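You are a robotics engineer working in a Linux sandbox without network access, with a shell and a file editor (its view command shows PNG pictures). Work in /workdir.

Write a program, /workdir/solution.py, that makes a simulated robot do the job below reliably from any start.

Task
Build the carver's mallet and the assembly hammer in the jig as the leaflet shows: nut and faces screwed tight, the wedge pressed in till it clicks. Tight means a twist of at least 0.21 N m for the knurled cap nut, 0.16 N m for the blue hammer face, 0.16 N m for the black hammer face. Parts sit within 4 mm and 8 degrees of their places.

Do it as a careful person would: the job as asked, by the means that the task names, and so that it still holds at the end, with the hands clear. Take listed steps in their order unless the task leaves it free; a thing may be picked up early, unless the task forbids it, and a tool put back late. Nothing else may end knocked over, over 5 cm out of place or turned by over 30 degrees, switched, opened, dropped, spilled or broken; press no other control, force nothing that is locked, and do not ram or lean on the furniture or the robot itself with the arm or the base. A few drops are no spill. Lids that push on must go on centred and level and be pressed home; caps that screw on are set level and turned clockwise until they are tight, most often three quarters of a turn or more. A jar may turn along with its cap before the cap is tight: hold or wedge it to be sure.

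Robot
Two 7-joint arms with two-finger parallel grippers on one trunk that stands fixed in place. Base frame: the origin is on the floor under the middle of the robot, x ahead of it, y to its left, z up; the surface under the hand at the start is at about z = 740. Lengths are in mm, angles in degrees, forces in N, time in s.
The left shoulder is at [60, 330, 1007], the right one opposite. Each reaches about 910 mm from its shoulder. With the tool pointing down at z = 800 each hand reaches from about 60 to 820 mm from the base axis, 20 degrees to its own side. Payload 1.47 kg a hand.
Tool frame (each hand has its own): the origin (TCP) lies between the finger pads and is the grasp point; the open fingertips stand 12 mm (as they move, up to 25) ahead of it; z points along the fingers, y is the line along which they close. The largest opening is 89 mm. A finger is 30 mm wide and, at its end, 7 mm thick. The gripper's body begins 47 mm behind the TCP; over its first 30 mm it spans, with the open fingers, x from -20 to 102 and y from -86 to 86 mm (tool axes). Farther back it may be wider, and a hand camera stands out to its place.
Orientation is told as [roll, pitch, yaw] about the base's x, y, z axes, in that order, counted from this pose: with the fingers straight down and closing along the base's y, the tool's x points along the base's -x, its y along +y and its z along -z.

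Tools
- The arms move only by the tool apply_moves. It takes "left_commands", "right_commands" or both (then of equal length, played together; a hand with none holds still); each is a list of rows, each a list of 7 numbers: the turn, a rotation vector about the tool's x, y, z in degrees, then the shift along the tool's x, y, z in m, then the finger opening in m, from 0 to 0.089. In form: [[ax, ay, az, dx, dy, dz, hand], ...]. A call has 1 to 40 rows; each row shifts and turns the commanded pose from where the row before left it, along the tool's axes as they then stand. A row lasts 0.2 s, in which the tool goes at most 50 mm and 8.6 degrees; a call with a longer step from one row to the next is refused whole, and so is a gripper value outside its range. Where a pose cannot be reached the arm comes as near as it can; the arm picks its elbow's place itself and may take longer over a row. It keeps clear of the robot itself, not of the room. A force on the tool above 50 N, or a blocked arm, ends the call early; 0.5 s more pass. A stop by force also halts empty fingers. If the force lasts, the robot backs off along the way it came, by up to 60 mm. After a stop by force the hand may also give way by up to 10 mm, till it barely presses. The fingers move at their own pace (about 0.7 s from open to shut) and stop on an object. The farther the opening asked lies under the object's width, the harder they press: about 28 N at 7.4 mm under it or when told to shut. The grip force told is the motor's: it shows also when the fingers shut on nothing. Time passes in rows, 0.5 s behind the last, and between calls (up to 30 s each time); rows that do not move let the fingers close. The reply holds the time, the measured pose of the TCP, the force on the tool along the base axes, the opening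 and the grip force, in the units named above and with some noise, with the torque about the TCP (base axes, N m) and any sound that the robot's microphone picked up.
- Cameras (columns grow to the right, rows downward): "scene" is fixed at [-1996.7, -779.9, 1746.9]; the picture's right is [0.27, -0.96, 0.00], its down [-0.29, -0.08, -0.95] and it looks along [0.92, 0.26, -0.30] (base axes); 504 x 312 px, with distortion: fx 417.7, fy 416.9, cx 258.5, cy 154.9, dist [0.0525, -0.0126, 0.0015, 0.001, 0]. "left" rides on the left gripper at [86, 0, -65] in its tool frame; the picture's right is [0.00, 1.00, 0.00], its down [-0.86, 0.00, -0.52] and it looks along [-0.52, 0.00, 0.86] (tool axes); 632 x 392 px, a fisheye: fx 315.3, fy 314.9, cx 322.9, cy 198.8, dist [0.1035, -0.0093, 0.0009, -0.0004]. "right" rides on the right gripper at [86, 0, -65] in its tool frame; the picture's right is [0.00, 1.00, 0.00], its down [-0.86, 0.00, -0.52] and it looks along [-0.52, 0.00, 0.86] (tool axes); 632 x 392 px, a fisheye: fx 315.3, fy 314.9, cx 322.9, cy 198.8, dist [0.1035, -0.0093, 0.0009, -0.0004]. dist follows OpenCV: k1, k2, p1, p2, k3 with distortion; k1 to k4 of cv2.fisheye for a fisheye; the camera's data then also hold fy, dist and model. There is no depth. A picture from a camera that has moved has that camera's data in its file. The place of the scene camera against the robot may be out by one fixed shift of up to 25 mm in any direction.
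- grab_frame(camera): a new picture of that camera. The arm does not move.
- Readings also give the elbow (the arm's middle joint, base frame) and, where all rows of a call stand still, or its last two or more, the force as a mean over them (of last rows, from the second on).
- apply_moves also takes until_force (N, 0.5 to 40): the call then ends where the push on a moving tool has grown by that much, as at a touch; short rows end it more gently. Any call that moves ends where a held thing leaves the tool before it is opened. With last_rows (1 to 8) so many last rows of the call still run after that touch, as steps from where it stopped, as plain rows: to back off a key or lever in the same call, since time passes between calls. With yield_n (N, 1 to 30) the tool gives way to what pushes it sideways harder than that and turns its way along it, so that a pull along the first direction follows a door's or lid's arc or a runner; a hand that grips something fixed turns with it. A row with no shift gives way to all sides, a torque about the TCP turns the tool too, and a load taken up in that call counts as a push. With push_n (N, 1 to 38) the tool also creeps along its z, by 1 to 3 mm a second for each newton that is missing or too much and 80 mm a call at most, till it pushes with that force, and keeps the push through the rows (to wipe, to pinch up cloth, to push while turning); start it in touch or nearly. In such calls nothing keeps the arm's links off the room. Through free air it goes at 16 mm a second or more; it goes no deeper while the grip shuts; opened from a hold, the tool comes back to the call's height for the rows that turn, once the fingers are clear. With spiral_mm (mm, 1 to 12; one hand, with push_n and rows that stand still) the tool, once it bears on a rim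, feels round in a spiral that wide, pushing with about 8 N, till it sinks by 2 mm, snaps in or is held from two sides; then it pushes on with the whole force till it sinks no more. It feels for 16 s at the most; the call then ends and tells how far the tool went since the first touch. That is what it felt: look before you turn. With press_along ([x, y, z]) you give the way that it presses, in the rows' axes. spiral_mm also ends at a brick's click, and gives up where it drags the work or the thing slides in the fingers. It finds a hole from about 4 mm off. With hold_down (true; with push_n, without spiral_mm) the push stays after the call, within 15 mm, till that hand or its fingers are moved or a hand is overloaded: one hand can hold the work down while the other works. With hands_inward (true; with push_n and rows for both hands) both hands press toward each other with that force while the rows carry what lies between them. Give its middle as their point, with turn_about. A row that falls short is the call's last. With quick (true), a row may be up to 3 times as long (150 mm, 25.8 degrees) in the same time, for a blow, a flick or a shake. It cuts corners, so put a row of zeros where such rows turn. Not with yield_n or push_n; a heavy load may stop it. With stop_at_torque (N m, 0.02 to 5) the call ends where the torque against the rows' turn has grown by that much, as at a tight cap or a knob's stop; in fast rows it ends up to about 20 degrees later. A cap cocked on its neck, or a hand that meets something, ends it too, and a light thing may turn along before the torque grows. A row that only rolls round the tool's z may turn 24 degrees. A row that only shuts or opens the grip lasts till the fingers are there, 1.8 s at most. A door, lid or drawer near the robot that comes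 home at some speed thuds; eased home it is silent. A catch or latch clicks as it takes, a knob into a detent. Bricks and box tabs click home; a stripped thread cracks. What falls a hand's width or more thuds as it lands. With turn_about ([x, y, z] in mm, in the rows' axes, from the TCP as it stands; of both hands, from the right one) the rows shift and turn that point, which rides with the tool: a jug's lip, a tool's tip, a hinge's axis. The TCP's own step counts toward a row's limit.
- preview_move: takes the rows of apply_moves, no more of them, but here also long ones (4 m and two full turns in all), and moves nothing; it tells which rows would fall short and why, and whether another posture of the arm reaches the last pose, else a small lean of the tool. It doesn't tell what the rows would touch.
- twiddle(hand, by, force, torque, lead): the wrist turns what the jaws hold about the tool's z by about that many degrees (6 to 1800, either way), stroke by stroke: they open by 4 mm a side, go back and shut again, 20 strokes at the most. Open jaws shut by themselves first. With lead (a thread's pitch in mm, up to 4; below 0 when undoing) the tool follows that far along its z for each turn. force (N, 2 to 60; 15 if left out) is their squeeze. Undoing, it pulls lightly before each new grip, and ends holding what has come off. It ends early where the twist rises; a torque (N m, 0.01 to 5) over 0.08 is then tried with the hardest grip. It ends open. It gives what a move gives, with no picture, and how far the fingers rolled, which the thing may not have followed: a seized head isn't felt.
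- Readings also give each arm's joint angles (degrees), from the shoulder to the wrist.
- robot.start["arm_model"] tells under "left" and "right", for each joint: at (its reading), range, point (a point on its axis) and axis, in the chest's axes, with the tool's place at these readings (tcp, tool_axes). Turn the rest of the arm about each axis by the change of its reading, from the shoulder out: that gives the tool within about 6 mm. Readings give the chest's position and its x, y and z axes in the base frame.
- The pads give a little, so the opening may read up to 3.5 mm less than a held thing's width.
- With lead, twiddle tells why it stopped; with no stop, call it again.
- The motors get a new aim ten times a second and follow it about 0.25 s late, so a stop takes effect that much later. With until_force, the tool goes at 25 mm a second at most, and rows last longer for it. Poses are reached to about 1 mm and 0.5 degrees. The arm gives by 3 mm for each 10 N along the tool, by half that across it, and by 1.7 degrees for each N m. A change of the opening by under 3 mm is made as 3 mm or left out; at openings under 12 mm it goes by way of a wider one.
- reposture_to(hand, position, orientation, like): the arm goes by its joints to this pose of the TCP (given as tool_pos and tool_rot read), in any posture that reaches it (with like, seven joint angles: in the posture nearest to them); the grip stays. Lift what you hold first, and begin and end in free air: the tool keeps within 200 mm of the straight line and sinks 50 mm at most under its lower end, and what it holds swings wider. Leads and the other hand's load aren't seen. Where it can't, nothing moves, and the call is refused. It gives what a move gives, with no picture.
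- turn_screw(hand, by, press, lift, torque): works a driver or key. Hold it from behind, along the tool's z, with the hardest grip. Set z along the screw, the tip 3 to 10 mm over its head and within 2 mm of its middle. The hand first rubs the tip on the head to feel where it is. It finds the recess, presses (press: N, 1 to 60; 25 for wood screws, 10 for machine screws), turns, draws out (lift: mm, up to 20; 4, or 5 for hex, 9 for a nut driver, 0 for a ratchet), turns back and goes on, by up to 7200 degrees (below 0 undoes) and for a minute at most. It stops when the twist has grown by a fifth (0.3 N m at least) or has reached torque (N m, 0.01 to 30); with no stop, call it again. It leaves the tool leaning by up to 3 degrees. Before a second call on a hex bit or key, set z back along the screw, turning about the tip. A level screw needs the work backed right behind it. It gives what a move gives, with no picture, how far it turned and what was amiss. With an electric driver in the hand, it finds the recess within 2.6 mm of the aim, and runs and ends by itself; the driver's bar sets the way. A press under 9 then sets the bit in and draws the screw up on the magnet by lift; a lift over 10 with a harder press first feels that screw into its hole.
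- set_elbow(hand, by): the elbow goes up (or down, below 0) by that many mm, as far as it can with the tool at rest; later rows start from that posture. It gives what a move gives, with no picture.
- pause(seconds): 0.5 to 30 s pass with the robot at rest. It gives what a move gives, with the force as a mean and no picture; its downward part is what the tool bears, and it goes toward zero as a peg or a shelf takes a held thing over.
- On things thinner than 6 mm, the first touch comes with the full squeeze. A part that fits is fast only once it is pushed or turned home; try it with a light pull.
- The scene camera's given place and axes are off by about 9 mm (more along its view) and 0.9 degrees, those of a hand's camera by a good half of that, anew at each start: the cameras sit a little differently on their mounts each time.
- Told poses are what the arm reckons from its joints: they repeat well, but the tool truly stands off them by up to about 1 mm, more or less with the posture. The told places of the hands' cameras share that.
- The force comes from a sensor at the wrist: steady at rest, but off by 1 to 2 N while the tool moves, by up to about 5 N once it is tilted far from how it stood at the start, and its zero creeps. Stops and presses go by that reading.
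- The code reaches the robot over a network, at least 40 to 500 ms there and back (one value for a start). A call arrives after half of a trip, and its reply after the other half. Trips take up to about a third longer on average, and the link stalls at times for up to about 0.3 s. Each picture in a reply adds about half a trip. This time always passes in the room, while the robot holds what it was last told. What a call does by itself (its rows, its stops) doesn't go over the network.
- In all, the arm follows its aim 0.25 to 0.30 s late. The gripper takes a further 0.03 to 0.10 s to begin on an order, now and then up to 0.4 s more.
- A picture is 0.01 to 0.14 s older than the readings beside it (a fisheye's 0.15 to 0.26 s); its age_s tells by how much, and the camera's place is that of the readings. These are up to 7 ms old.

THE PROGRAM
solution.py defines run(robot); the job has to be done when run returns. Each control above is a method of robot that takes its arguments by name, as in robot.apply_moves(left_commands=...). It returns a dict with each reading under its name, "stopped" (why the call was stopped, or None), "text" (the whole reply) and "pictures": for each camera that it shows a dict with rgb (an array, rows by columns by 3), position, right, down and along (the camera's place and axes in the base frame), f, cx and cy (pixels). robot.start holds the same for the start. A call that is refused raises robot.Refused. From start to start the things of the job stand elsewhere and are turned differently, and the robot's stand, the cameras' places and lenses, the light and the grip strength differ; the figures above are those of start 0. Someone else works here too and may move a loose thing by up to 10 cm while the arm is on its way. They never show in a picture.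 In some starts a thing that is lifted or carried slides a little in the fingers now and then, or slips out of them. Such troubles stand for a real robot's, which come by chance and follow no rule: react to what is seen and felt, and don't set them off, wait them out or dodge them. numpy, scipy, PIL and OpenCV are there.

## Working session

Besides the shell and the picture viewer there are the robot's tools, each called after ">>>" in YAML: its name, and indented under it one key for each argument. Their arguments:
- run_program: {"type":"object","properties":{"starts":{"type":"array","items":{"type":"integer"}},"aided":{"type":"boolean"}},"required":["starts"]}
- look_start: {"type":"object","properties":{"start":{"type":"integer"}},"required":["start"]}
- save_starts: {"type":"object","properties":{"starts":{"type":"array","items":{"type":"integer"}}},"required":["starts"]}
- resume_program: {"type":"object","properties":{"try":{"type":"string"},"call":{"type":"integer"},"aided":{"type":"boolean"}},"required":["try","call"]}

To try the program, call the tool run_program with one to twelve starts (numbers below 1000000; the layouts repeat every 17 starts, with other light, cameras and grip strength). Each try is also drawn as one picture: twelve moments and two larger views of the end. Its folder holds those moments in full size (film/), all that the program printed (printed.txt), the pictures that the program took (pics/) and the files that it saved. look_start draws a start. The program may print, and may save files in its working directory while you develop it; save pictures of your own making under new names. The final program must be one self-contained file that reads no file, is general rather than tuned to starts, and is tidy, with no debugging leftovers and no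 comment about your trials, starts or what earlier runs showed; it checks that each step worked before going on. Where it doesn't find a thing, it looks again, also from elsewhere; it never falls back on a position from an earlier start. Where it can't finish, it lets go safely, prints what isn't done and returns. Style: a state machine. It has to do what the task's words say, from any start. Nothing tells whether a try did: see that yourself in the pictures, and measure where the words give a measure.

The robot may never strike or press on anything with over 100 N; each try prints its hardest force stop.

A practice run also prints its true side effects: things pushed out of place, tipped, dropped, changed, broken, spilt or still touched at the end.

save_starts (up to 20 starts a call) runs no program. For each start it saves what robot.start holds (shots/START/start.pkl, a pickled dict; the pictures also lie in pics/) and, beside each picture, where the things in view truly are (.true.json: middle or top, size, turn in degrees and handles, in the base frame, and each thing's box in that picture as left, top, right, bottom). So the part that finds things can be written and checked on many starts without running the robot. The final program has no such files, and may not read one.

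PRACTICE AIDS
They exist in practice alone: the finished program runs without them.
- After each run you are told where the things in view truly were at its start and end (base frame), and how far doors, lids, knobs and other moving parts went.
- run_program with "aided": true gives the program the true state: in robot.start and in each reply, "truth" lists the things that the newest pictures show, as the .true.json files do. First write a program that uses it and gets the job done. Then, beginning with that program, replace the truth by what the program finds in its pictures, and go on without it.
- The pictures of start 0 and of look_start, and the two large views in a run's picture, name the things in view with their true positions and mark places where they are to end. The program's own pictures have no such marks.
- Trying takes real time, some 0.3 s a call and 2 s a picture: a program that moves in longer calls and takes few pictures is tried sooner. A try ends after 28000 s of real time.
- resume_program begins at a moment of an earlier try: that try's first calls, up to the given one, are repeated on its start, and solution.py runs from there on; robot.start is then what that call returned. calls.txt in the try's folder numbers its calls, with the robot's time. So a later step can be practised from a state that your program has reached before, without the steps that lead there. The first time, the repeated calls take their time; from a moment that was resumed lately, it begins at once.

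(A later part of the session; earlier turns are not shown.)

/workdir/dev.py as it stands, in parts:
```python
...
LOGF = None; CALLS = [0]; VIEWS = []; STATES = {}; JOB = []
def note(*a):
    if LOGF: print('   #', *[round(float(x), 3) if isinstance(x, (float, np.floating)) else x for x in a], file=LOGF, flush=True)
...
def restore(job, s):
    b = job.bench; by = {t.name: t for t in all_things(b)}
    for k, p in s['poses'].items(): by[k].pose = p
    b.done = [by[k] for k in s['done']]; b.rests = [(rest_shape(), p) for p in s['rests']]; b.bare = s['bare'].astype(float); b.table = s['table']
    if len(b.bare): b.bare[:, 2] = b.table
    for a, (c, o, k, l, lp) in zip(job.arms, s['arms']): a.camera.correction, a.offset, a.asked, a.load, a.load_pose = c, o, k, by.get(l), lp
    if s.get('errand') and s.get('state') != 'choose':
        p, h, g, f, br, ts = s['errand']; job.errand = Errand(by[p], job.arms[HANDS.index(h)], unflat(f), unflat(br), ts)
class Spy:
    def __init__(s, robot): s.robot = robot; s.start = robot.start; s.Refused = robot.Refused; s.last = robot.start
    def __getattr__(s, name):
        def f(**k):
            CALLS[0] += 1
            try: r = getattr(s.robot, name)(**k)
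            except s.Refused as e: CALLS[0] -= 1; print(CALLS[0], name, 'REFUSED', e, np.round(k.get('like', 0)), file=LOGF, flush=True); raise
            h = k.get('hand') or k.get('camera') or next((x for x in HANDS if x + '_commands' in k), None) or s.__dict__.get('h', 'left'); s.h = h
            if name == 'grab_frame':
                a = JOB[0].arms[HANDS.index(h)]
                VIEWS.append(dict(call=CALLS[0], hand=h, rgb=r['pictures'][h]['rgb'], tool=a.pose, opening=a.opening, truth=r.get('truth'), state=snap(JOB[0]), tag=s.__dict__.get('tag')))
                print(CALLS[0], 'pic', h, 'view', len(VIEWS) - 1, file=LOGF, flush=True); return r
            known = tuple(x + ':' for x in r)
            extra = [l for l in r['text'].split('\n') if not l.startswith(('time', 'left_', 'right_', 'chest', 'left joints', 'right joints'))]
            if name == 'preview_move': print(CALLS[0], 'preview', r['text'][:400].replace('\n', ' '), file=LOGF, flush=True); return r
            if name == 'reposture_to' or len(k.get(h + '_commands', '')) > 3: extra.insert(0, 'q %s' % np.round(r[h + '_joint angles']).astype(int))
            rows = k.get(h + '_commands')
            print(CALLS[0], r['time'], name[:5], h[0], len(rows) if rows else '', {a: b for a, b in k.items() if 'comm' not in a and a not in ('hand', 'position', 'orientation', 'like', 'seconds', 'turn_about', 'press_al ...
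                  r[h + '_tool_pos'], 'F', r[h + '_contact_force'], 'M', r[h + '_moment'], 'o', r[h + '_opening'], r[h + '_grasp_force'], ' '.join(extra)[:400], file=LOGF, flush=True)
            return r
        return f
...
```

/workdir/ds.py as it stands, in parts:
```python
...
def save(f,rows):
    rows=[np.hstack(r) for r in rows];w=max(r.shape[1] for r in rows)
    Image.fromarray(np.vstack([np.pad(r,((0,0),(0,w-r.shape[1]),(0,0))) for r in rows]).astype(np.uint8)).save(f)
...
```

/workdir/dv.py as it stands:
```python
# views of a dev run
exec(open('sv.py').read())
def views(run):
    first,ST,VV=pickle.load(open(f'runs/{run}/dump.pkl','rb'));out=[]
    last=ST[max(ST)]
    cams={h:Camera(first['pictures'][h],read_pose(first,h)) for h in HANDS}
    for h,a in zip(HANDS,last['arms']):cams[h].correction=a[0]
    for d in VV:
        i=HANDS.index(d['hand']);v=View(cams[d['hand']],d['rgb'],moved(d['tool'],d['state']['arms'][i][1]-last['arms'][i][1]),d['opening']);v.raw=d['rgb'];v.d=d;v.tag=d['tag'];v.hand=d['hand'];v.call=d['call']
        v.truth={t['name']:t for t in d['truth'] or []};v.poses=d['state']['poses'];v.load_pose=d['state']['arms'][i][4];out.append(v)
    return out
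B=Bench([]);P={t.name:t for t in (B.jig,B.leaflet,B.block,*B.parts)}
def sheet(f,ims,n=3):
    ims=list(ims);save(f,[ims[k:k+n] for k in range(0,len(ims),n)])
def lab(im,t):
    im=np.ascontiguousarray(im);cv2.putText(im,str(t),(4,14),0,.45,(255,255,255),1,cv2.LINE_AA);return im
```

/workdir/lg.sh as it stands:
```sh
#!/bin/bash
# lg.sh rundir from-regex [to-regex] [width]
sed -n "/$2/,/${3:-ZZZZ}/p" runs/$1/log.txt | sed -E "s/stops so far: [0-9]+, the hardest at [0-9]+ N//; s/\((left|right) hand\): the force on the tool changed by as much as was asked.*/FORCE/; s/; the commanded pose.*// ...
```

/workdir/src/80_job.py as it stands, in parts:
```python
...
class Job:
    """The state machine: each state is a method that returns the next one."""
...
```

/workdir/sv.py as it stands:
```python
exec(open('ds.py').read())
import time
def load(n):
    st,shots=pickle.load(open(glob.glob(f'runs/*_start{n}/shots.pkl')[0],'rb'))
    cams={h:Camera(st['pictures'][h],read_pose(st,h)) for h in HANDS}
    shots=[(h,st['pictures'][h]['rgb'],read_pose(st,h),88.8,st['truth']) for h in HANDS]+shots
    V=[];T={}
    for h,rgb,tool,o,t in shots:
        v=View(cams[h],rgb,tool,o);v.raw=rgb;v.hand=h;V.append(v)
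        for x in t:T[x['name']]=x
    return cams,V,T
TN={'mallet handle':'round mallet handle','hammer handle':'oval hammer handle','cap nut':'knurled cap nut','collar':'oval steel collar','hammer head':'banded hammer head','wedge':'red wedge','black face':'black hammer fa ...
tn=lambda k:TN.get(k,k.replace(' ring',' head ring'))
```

View /workdir/v/a.png

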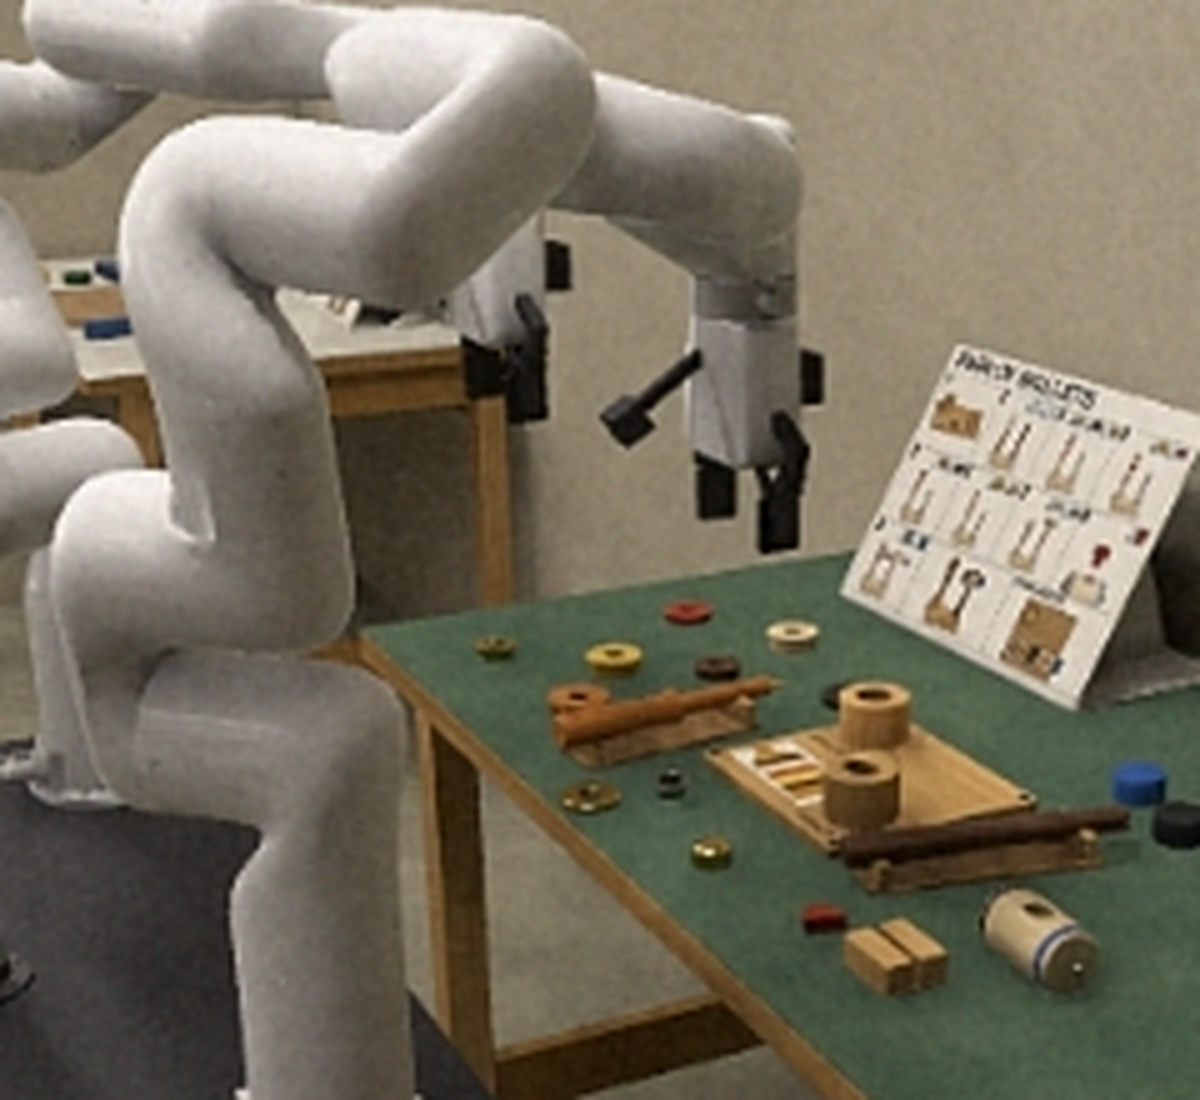

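```bash
cd /workdir
python3 - <<'E'
from PIL import Image,ImageDraw
import json,numpy as np
c=json.load(open('start0/pics/000_scene.json'));im=Image.open('shots/0/pics/000_scene.png').convert('RGB').resize((2016,1248),Image.LANCZOS);d=ImageDraw.Draw(im)
def px(p):
    v=np.array(p)-c['position'];x,y,z=[v@np.array(c[k]) for k in('right','down','along')];x/=z;y/=z;r=x*x+y*y;s=1+c['dist'][0]*r
    return ((x*s*c['f']+c['cx']+.5)*4,(y*s*c['fy']+c['cy']+.5)*4)
for x,col in((0,'red'),(-100,'yellow'),(-200,'cyan')):d.line([px((x,0,740)),px((x,0,1700))],fill=col)
for y in(330,-330):d.line([px((60,y,740)),px((60,y,1007))],fill='magenta')
im.crop((500,0,1500,1000)).save('v/a.png')
E
cat > t3.py <<'E'
exec(open('dv.py').read());exec(open('dev.py').read().split('class Spy')[0].replace('def note','def note_'))
def job_at(run,call,**q):
    first,ST,VV=pickle.load(open(f'runs/{run}/dump.pkl','rb'));del VV
    for p in first['pictures'].values(): p['rgb']=np.zeros((392,632,3),np.uint8)
    class R: start=first
    j=Job(R);restore(j,ST[call]);j.link.reply=dict(first)
    for a in j.arms:
        j.link.reply[a.hand+'_joint angles']=q.get(a.hand,a.home);j.link.reply[a.hand+'_opening']=a.asked+10*bool(a.load)
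    return j
E
./lg.sh 019_start12 '== approach brass cone' 'recover' 150; ./lg.sh 019_start3 '== bring cap' 'recover' 150
```

```text
== approach brass cone left tilt 45 after call 86 cpu 14
 # SETBACK the right arm finds no clear way
== recover brass cone left tilt 45 after call 86 cpu 15
== approach brass cone left tilt 45 after call 86 cpu 16
 # SETBACK the right arm finds no clear way
== recover brass cone left tilt 45 after call 86 cpu 16
== approach brass cone left tilt 45 after call 86 cpu 17
 # SETBACK the right arm finds no clear way
== recover brass cone left tilt 45 after call 86 cpu 18
== approach brass cone left tilt 45 after call 86 cpu 19
 # SETBACK the right arm finds no clear way
== recover brass cone left tilt 45 after call 86 cpu 19
== approach brass cone left tilt 45 after call 86 cpu 20
 # SETBACK the right arm finds no clear way
== recover brass cone left tilt 45 after call 86 cpu 21
== approach brass cone left tilt 45 after call 86 cpu 22
 # SETBACK the right arm finds no clear way
== recover brass cone left tilt 45 after call 86 cpu 22
== approach brass cone left tilt 45 after call 86 cpu 23
 # SETBACK the right arm finds no clear way
== recover brass cone left tilt 45 after call 86 cpu 24
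== bring cap nut left tilt 25 after call 227 cpu 26
228 388.6 repos l [420.1, -55.4, 1043.0] F [-0.3, 0.6, -1.2] M [-0.08, -0.06, -0.04] o 32.0 25.5 q [ 42 -8 5 122 0 41 2]
229 390.9 repos l [672.7, 72.0, 1049.8] F [-0.4, 0.0, -0.8] M [0.0, -0.04, -0.02] o 32.0 24.8 q [ 50 30 -30 72 -6 66 57]
230 392.1 pause l [672.5, 71.4, 1050.1] F [-0.5, 0.2, -1.2] M [-0.02, -0.07, -0.04] o 32.0 25.4 
231 pic left view 45
 # in hand [0.07 0.06 0.04] [0.15 1.99 0.07] 0.774
== steady cap nut left tilt 25 after call 231 cpu 26
 # SETBACK the right arm finds no clear way
== recover cap nut left tilt 25 after call 231 cpu 27
== bring cap nut left tilt 25 after call 231 cpu 27
232 396.0 repos l [420.5, -55.4, 1041.8] F [-0.1, 0.3, -1.3] M [-0.04, -0.02, -0.02] o 32.0 24.4 q [ 46 -8 1 123 -1 40 3]
233 397.6 repos l [438.6, -73.3, 827.7] F [-0.5, 0.1, -1.6] M [-0.03, -0.08, -0.01] o 32.0 25.0 q [ 46 17 0 132 -6 6 7]
234 398.8 pause l [438.8, -73.3, 828.2] F [-0.2, 0.3, -1.4] M [-0.04, -0.05, -0.01] o 32.0 25.2 
235 pic left view 46
 # in hand [-0.24 0.13 0.19] [-0.1 1.24 -0.04] 0.794
== put_down cap nut left tilt 25 after call 235 cpu 27
236 402.2 apply l 12 {uf: 3} [439.1, -73.8, 773.6] F [-0.3, 0.5, 1.0] M [-0.03, -0.07, -0.01] o 32.0 25.4 q [ 48 26 -2 131 -7 -2 9]
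237 403.3 apply l 1 [438.4, -73.4, 771.5] F [0.0, 0.3, 0.0] M [-0.03, -0.01, -0.02] o 53.2 0.0 
238 404.8 apply l 4 [438.5, -72.8, 828.3] F [-0.5, 0.0, -0.3] M [-0.01, -0.08, 0.01] o 53.2 0.1 q [ 45 17 1 132 -6 7 7]
== choose after call 238 cpu 27
== approach cap nut left tilt 25 after call 238 cpu 30
239 408.9 pause l [438.6, -72.9, 828.2] F [-0.4, 0.0, -0.3] M [-0.01, -0.07, 0.01] o 53.2 0.0 
240 pic left view 47
 # seen [ 0.02 -1.29 0. ] 0.694
== take cap nut left tilt 25 after call 240 cpu 30
241 412.3 apply l 12 {uf: 6} [439.0, -74.8, 773.6] F [-0.4, 0.5, -0.3] M [-0.08, -0.08, -0.02] o 53.2 0.1 q [ 48 26 -2 131 -8 -2 9]
242 413.4 apply l 1 [438.9, -74.7, 773.6] F [-0.1, 0.4, -0.1] M [-0.06, -0.06, -0.02] o 32.0 27.6 
243 414.9 apply l 4 [438.6, -74.1, 828.1] F [-0.4, 0.5, -1.6] M [-0.09, -0.08, -0.02] o 32.0 27.1 q [ 46 17 1 132 -7 6 8]
== bring cap nut left tilt 25 after call 243 cpu 30
244 416.7 repos l [420.3, -56.1, 1043.3] F [-0.3, 0.2, -1.3] M [-0.03, -0.06, 0.0] o 32.0 28.0 q [ 42 -8 5 123 0 40 2]
245 418.8 repos l [672.5, 71.1, 1050.1] F [-0.4, 0.0, -0.9] M [0.0, -0.05, -0.02] o 32.0 27.3 q [ 50 30 -30 73 -7 66 58]
246 420.0 pause l [672.6, 71.3, 1049.7] F [-0.5, -0.1, -0.9] M [0.02, -0.06, -0.02] o 32.0 27.2 
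247 pic left view 48
 # in hand [-0.41 -0.01 0.37] [0.12 1.56 0.05] 0.77
== steady cap nut left tilt 25 after call 247 cpu 30
 # SETBACK the right arm finds no clear way
== recover cap nut left tilt 25 after call 247 cpu 32
== bring cap nut left tilt 25 after call 247 cpu 32
248 424.1 repos l [419.9, -55.3, 1041.7] F [-0.1, 0.3, -1.6] M [-0.05, -0.05, -0.01] o 32.0 28.0 q [ 47 -8 1 122 -1 41 3]
249 425.6 repos l [439.0, -72.8, 828.4] F [-0.4, 0.7, -1.5] M [-0.09, -0.09, -0.02] o 32.0 27.6 q [ 46 17 0 132 -5 7 6]
250 426.9 pause l [438.8, -72.7, 828.2] F [-0.3, 0.6, -1.3] M [-0.09, -0.06, -0.03] o 32.0 27.1 
251 pic left view 49
 # in hand [-1.38 0.18 1.32] [-0.14 1.18 -0.07] 0.829
== put_down cap nut left tilt 25 after call 251 cpu 32
252 430.6 apply l 12 {uf: 3} [439.8, -74.5, 774.0] F [-0.4, 0.0, -0.2] M [-0.04, -0.09, 0.0] o 32.0 27.8 q [ 48 26 -2 131 -6 -2 8] STOP 12 FORCE
253 431.7 apply l 1 [439.0, -74.1, 773.7] F [-0.5, 0.2, -0.3] M [-0.03, -0.09, 0.0] o 53.2 0.1 
254 433.2 apply l 4 [438.9, -74.4, 827.9] F [-0.4, 0.4, -0.4] M [-0.07, -0.08, -0.02] o 53.2 0.0 q [ 47 17 0 132 -6 6 7]
== choose after call 254 cpu 32
== approach cap nut left tilt 25 after call 254 cpu 34
255 437.2 pause l [438.9, -74.5, 827.8] F [-0.4, 0.4, -0.3] M [-0.06, -0.08, -0.01] o 53.2 0.0 
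256 pic left view 50
 # seen [ 0.41 -1.7 0. ] 0.741
== take cap nut left tilt 25 after call 256 cpu 35
257 440.4 apply l 11 {uf: 6} [439.8, -74.4, 773.2] F [-0.2, 0.1, -0.1] M [-0.01, -0.05, 0.0] o 53.2 0.1 q [ 48 26 -2 131 -6 -1 8]
258 441.8 apply l 1 [439.7, -74.2, 773.1] F [-0.6, 0.4, -0.1] M [-0.06, -0.04, -0.01] o 32.0 24.8 
259 443.3 apply l 4 [439.3, -74.6, 828.6] F [-0.5, 0.2, -1.4] M [-0.04, -0.08, 0.0] o 32.0 25.4 q [ 46 17 0 131 -6 7 7]
== bring cap nut left tilt 25 after call 259 cpu 35
260 444.9 repos l [422.1, -56.1, 1043.5] F [-0.3, 0.5, -1.7] M [-0.09, -0.08, -0.02] o 32.0 25.1 q [ 43 -8 4 122 0 41 2]
261 447.2 repos l [672.3, 71.7, 1050.0] F [-0.7, 0.0, -1.1] M [0.01, -0.1, -0.03] o 32.0 25.1 q [ 50 30 -29 73 -6 66 58]
262 448.4 pause l [672.0, 71.4, 1050.1] F [-0.6, 0.0, -1.1] M [0.01, -0.08, -0.02] o 32.0 25.9 
263 pic left view 51
 # in hand [0.24 0.09 0.1 ] [0.17 1.73 0.08] 0.741
== steady cap nut left tilt 25 after call 263 cpu 35
 # SETBACK the right arm finds no clear way
== recover cap nut left tilt 25 after call 263 cpu 36
== bring cap nut left tilt 25 after call 263 cpu 36
264 452.5 repos l [420.7, -55.3, 1041.9] F [-0.5, 0.3, -1.5] M [-0.05, -0.1, 0.0] o 32.0 25.6 q [ 48 -8 0 122 -2 41 3]
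265 454.1 repos l [438.7, -73.1, 828.2] F [-0.5, 0.2, -1.5] M [-0.04, -0.08, -0.01] o 32.0 25.0 q [ 47 17 -1 132 -5 7 6]
266 455.3 pause l [438.5, -73.0, 828.2] F [-0.5, 0.5, -1.2] M [-0.07, -0.08, -0.01] o 32.0 24.5 
267 pic left view 52
 # in hand [-0.29 0.2 0.51] [-0.12 1.01 -0.06] 0.767
== put_down cap nut left tilt 25 after call 267 cpu 36
268 459.3 apply l 13 {uf: 3} [439.2, -73.8, 773.2] F [-0.2, 0.3, -0.3] M [-0.05, -0.06, -0.01] o 32.0 25.0 q [ 48 26 -2 131 -5 -1 7] STOP 13 FORCE
269 460.4 apply l 1 [439.2, -73.8, 773.1] F [-0.3, 0.3, -0.3] M [-0.04, -0.05, -0.01] o 53.2 0.1 
270 461.9 apply l 4 [439.0, -73.2, 828.3] F [-0.4, 0.3, -0.5] M [-0.06, -0.09, 0.0] o 53.2 0.1 q [ 47 17 0 132 -5 7 6]
== choose after call 270 cpu 36
== approach cap nut left tilt 25 after call 270 cpu 39
271 465.7 pause l [439.0, -73.3, 828.1] F [-0.5, 0.4, -0.5] M [-0.07, -0.1, -0.01] o 53.2 0.1 
272 pic left view 53
 # seen [ 0.62 -0.33 0. ] 0.678
== take cap nut left tilt 25 after call 272 cpu 39
273 469.1 apply l 12 {uf: 6} [439.7, -73.7, 773.7] F [-0.4, 0.4, -0.2] M [-0.06, -0.07, -0.01] o 53.2 0.1 q [ 46 26 0 131 -4 -2 5]
274 470.4 apply l 1 [439.4, -73.6, 773.8] F [-0.4, 0.4, 0.4] M [-0.1, -0.05, -0.02] o 32.0 27.6 
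275 472.0 apply l 4 [439.2, -73.8, 828.1] F [-0.2, 0.3, -1.6] M [-0.06, -0.06, -0.02] o 32.0 27.7 q [ 45 17 1 132 -4 6 5]
== bring cap nut left tilt 25 after call 275 cpu 39
276 473.8 repos l [421.6, -55.5, 1043.0] F [-0.4, 0.3, -1.2] M [-0.05, -0.08, -0.01] o 32.0 27.8 q [ 43 -8 4 122 0 41 1]
277 476.0 repos l [672.3, 71.8, 1050.0] F [-0.2, 0.3, -1.0] M [-0.04, -0.04, -0.03] o 32.0 28.0 q [ 50 30 -30 73 -6 66 58]
278 477.1 pause l [671.9, 71.4, 1050.0] F [-0.4, 0.2, -1.0] M [-0.02, -0.05, -0.03] o 32.0 27.3 
279 pic left view 54
 # in hand [-0.47 0.06 0.24] [0.2 1.32 0.09] 0.757
== steady cap nut left tilt 25 after call 279 cpu 39
 # SETBACK the right arm finds no clear way
== recover cap nut left tilt 25 after call 279 cpu 41
== bring cap nut left tilt 25 after call 279 cpu 41
280 481.2 repos l [420.4, -55.4, 1042.2] F [-0.2, 0.5, -1.4] M [-0.07, -0.04, -0.02] o 32.0 27.5 q [ 46 -8 1 123 -1 40 3]
281 482.8 repos l [438.5, -74.0, 827.9] F [-0.3, 0.4, -1.5] M [-0.08, -0.07, -0.01] o 32.0 28.2 q [ 47 17 0 132 -7 6 8]
282 484.0 pause l [438.6, -73.9, 828.2] F [-0.4, 0.4, -1.2] M [-0.06, -0.06, -0.01] o 32.0 27.7 
283 pic left view 55
 # in hand [-1.13 0.16 0.84] [-0. 0.74 -0. ] 0.799
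== put_down cap nut left tilt 25 after call 283 cpu 41
284 487.8 apply l 12 {uf: 3} [439.1, -73.2, 773.8] F [-0.2, 0.1, -0.1] M [-0.09, -0.04, -0.03] o 32.0 27.9 q [ 46 26 0 131 -6 -2 7] STOP 12 FORCE
285 489.1 apply l 1 [439.1, -73.2, 773.8] F [-0.4, 0.5, -0.3] M [-0.08, -0.07, -0.01] o 54.0 0.0 
286 490.6 apply l 4 [439.3, -73.0, 828.2] F [-0.6, 0.6, -0.4] M [-0.1, -0.1, -0.01] o 54.0 0.1 q [ 44 17 2 132 -6 6 6]
== choose after call 286 cpu 41
== approach cap nut left tilt 25 after call 286 cpu 43
287 494.5 pause l [439.3, -73.1, 828.3] F [-0.4, 0.4, -0.3] M [-0.07, -0.07, -0.01] o 54.0 0.1 
288 pic left view 56
 # seen [0.03 0.19 0. ] 0.722
== take cap nut left tilt 25 after call 288 cpu 43
289 497.9 apply l 12 {uf: 6} [438.2, -73.0, 773.4] F [-0.3, 0.2, -0.4] M [-0.05, -0.06, -0.01] o 54.0 0.2 q [ 48 26 -2 131 -8 -2 9]
290 499.0 apply l 1 [438.4, -72.8, 773.3] F [-0.2, 0.6, -0.3] M [-0.04, -0.04, -0.01] o 32.0 25.2 
291 500.5 apply l 4 [438.7, -73.0, 828.2] F [-0.4, 0.4, -1.5] M [-0.08, -0.09, -0.01] o 32.0 25.0 q [ 46 17 0 132 -7 6 8]
== bring cap nut left tilt 25 after call 291 cpu 43
292 502.1 repos l [419.6, -54.5, 1043.2] F [-0.2, 0.5, -1.3] M [-0.07, -0.05, -0.02] o 32.0 25.5 q [ 43 -8 4 123 -1 41 3]
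293 504.3 repos l [673.0, 71.4, 1049.6] F [-0.5, 0.0, -1.2] M [0.0, -0.07, -0.03] o 32.0 25.4 q [ 50 31 -30 72 -6 66 57]
294 505.5 pause l [672.6, 71.3, 1050.1] F [-0.4, 0.1, -1.0] M [-0.02, -0.06, -0.03] o 32.0 25.6 
295 pic left view 57
 # in hand [-0.06 0.03 -0.09] [0.18 1.76 0.08] 0.8
== steady cap nut left tilt 25 after call 295 cpu 43
 # SETBACK the right arm finds no clear way
== recover cap nut left tilt 25 after call 295 cpu 45
== bring cap nut left tilt 25 after call 295 cpu 45
296 509.4 repos l [421.3, -54.7, 1042.8] F [-0.3, 0.5, -1.5] M [-0.09, -0.06, -0.02] o 32.0 25.5 q [ 46 -8 1 122 -1 41 3]
297 511.0 repos l [438.9, -73.2, 827.9] F [-0.4, 0.4, -1.6] M [-0.05, -0.07, -0.01] o 32.0 24.7 q [ 46 17 0 132 -5 7 7]
298 512.2 pause l [439.0, -73.2, 828.2] F [-0.5, 0.1, -1.4] M [-0.03, -0.09, 0.01] o 32.0 25.4 
299 pic left view 58
 # in hand [-0.42 0.07 0.19] [-0.05 1.03 -0.02] 0.75
== put_down cap nut left tilt 25 after call 299 cpu 45
300 516.0 apply l 12 {uf: 3} [438.6, -73.3, 773.4] F [-0.4, 0.5, -0.3] M [-0.09, -0.07, -0.02] o 32.0 25.3 q [ 48 26 -2 131 -7 -2 8] STOP 12 FORCE
301 517.1 apply l 1 [438.5, -73.3, 773.4] F [-0.3, 0.4, -0.4] M [-0.08, -0.06, -0.01] o 53.2 0.1 
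302 518.6 apply l 4 [438.8, -72.9, 827.4] F [-0.1, 0.4, -0.4] M [-0.07, -0.03, -0.02] o 53.2 0.0 q [ 47 17 0 132 -6 6 7]
== choose after call 302 cpu 45
== approach cap nut left tilt 25 after call 302 cpu 47
303 522.1 pause l [438.8, -73.1, 828.6] F [-0.3, 0.4, -0.3] M [-0.06, -0.06, -0.02] o 53.2 0.1 
304 pic left view 59
 # seen [-0.24 -0.58 0. ] 0.71
== take cap nut left tilt 25 after call 304 cpu 47
305 525.5 apply l 12 {uf: 6} [438.9, -74.1, 772.7] F [-0.3, 0.3, -0.2] M [-0.04, -0.05, -0.02] o 53.2 0.1 q [ 47 26 -1 131 -6 -2 7]
306 526.9 apply l 1 [438.9, -74.0, 773.0] F [0.3, 0.2, 0.3] M [-0.04, -0.04, 0.0] o 32.0 27.8 
307 528.4 apply l 4 [438.2, -73.7, 828.7] F [-0.1, 0.3, -1.6] M [-0.06, -0.04, -0.02] o 32.0 27.7 q [ 45 17 2 132 -5 6 6]
== bring cap nut left tilt 25 after call 307 cpu 47
308 530.0 repos l [421.1, -55.1, 1043.6] F [-0.3, 0.3, -1.4] M [-0.05, -0.06, -0.01] o 32.0 28.4 q [ 42 -8 4 122 0 41 2]
309 532.2 repos l [672.3, 70.9, 1049.5] F [-0.7, -0.2, -1.6] M [0.05, -0.1, -0.02] o 32.0 28.5 q [ 51 30 -30 72 -6 66 58]
310 533.4 pause l [672.7, 71.5, 1049.8] F [-0.6, -0.1, -0.9] M [0.01, -0.07, -0.02] o 32.0 28.0 
311 pic left view 60
 # in hand [-0.46 0.05 0.39] [0.19 1.53 0.08] 0.707
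== steady cap nut left tilt 25 after call 311 cpu 47
 # SETBACK the right arm finds no clear way
== recover cap nut left tilt 25 after call 311 cpu 49
== bring cap nut left tilt 25 after call 311 cpu 49
312 537.7 repos l [420.2, -54.8, 1042.4] F [-0.3, 0.2, -1.7] M [-0.04, -0.07, 0.0] o 32.0 27.9 q [ 47 -8 1 122 -2 41 3]
313 539.3 repos l [439.1, -73.8, 827.9] F [-0.3, 0.2, -1.6] M [-0.06, -0.07, -0.01] o 32.0 28.0 q [ 47 17 0 132 -7 6 8]
314 540.5 pause l [438.5, -73.4, 828.2] F [-0.3, 0.3, -1.6] M [-0.06, -0.07, -0.01] o 32.0 28.1 
315 pic left view 61
 # in hand [-0.89 0.14 0.73] [-0.01 1.37 -0.01] 0.763
== put_down cap nut left tilt 25 after call 315 cpu 49
316 544.4 apply l 13 {uf: 3} [439.4, -74.2, 772.9] F [-0.4, 0.1, -0.5] M [-0.07, -0.06, 0.0] o 32.0 26.9 q [ 46 26 -1 131 -6 -2 7] STOP 13 FORCE
317 545.8 apply l 1 [439.4, -74.2, 772.9] F [-0.4, 0.4, -0.4] M [-0.07, -0.07, -0.01] o 53.2 0.0 
318 547.3 apply l 4 [439.6, -73.7, 829.0] F [-0.4, 0.3, -0.6] M [-0.06, -0.08, -0.01] o 53.2 0.0 q [ 44 17 2 131 -5 7 6]
== choose after call 318 cpu 49
== approach cap nut left tilt 25 after call 318 cpu 52
319 551.0 pause l [439.8, -73.6, 828.7] F [-0.2, 0.2, -0.6] M [-0.05, -0.05, -0.01] o 53.2 0.1 
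320 pic left view 62
 # seen [ 0.27 -0.78 0. ] 0.693
== take cap nut left tilt 25 after call 320 cpu 52
321 554.5 apply l 12 {uf: 6} [439.3, -73.9, 772.4] F [-0.2, 0.1, -0.7] M [-0.04, -0.06, 0.0] o 53.2 0.0 q [ 48 26 -2 131 -8 -2 10]
322 555.8 apply l 1 [439.0, -74.3, 772.4] F [-0.6, 0.3, -0.4] M [-0.05, -0.06, 0.0] o 32.0 25.2 
323 557.3 apply l 4 [438.8, -74.4, 829.2] F [-0.3, 0.1, -1.7] M [-0.04, -0.08, 0.0] o 32.0 24.9 q [ 46 17 0 131 -7 6 8]
== bring cap nut left tilt 25 after call 323 cpu 52
324 558.9 repos l [420.3, -57.1, 1044.7] F [-0.4, 0.2, -1.5] M [-0.06, -0.07, -0.01] o 32.0 25.4 q [ 43 -8 4 122 -1 41 3]
325 561.1 repos l [672.6, 72.1, 1050.3] F [-0.5, 0.0, -1.3] M [0.0, -0.07, -0.03] o 32.0 24.9 q [ 50 31 -30 72 -6 67 57]
326 562.3 pause l [672.3, 71.3, 1049.9] F [-0.3, 0.0, -1.1] M [0.01, -0.04, -0.01] o 32.0 25.3 
327 pic left view 63
 # in hand [-0.4 0.04 0.28] [0.12 1.35 0.05] 0.769
== steady cap nut left tilt 25 after call 327 cpu 52
 # SETBACK the right arm finds no clear way
== recover cap nut left tilt 25 after call 327 cpu 53
== bring cap nut left tilt 25 after call 327 cpu 53
328 566.3 repos l [420.4, -55.4, 1042.6] F [-0.2, 0.1, -1.4] M [-0.03, -0.07, 0.0] o 32.0 25.3 q [ 47 -8 0 122 -1 41 3]
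329 567.8 repos l [439.4, -73.2, 828.1] F [-0.3, 0.2, -1.5] M [-0.05, -0.09, -0.01] o 32.0 24.7 q [ 46 17 0 132 -6 6 7]
330 569.0 pause l [439.4, -73.3, 827.9] F [-0.3, 0.2, -1.4] M [-0.05, -0.06, -0.01] o 32.0 25.3 
331 pic left view 64
 # in hand [-0.93 0.17 0.72] [-0.13 1.06 -0.06] 0.755
== put_down cap nut left tilt 25 after call 331 cpu 54
332 573.1 apply l 13 {uf: 3} [439.3, -74.5, 772.8] F [-0.2, 0.0, -0.2] M [-0.03, -0.09, 0.01] o 32.0 25.5 q [ 48 26 -2 131 -7 -2 8] STOP 13 FORCE
333 574.2 apply l 1 [438.6, -73.7, 772.6] F [-0.2, 0.2, -0.6] M [-0.04, -0.06, 0.0] o 53.2 0.0 
334 575.7 apply l 4 [438.8, -73.4, 827.5] F [-0.3, 0.3, -0.6] M [-0.07, -0.06, -0.02] o 53.2 0.0 q [ 46 17 0 132 -6 6 7]
== give_up cap nut left tilt 25 after call 334 cpu 54
```

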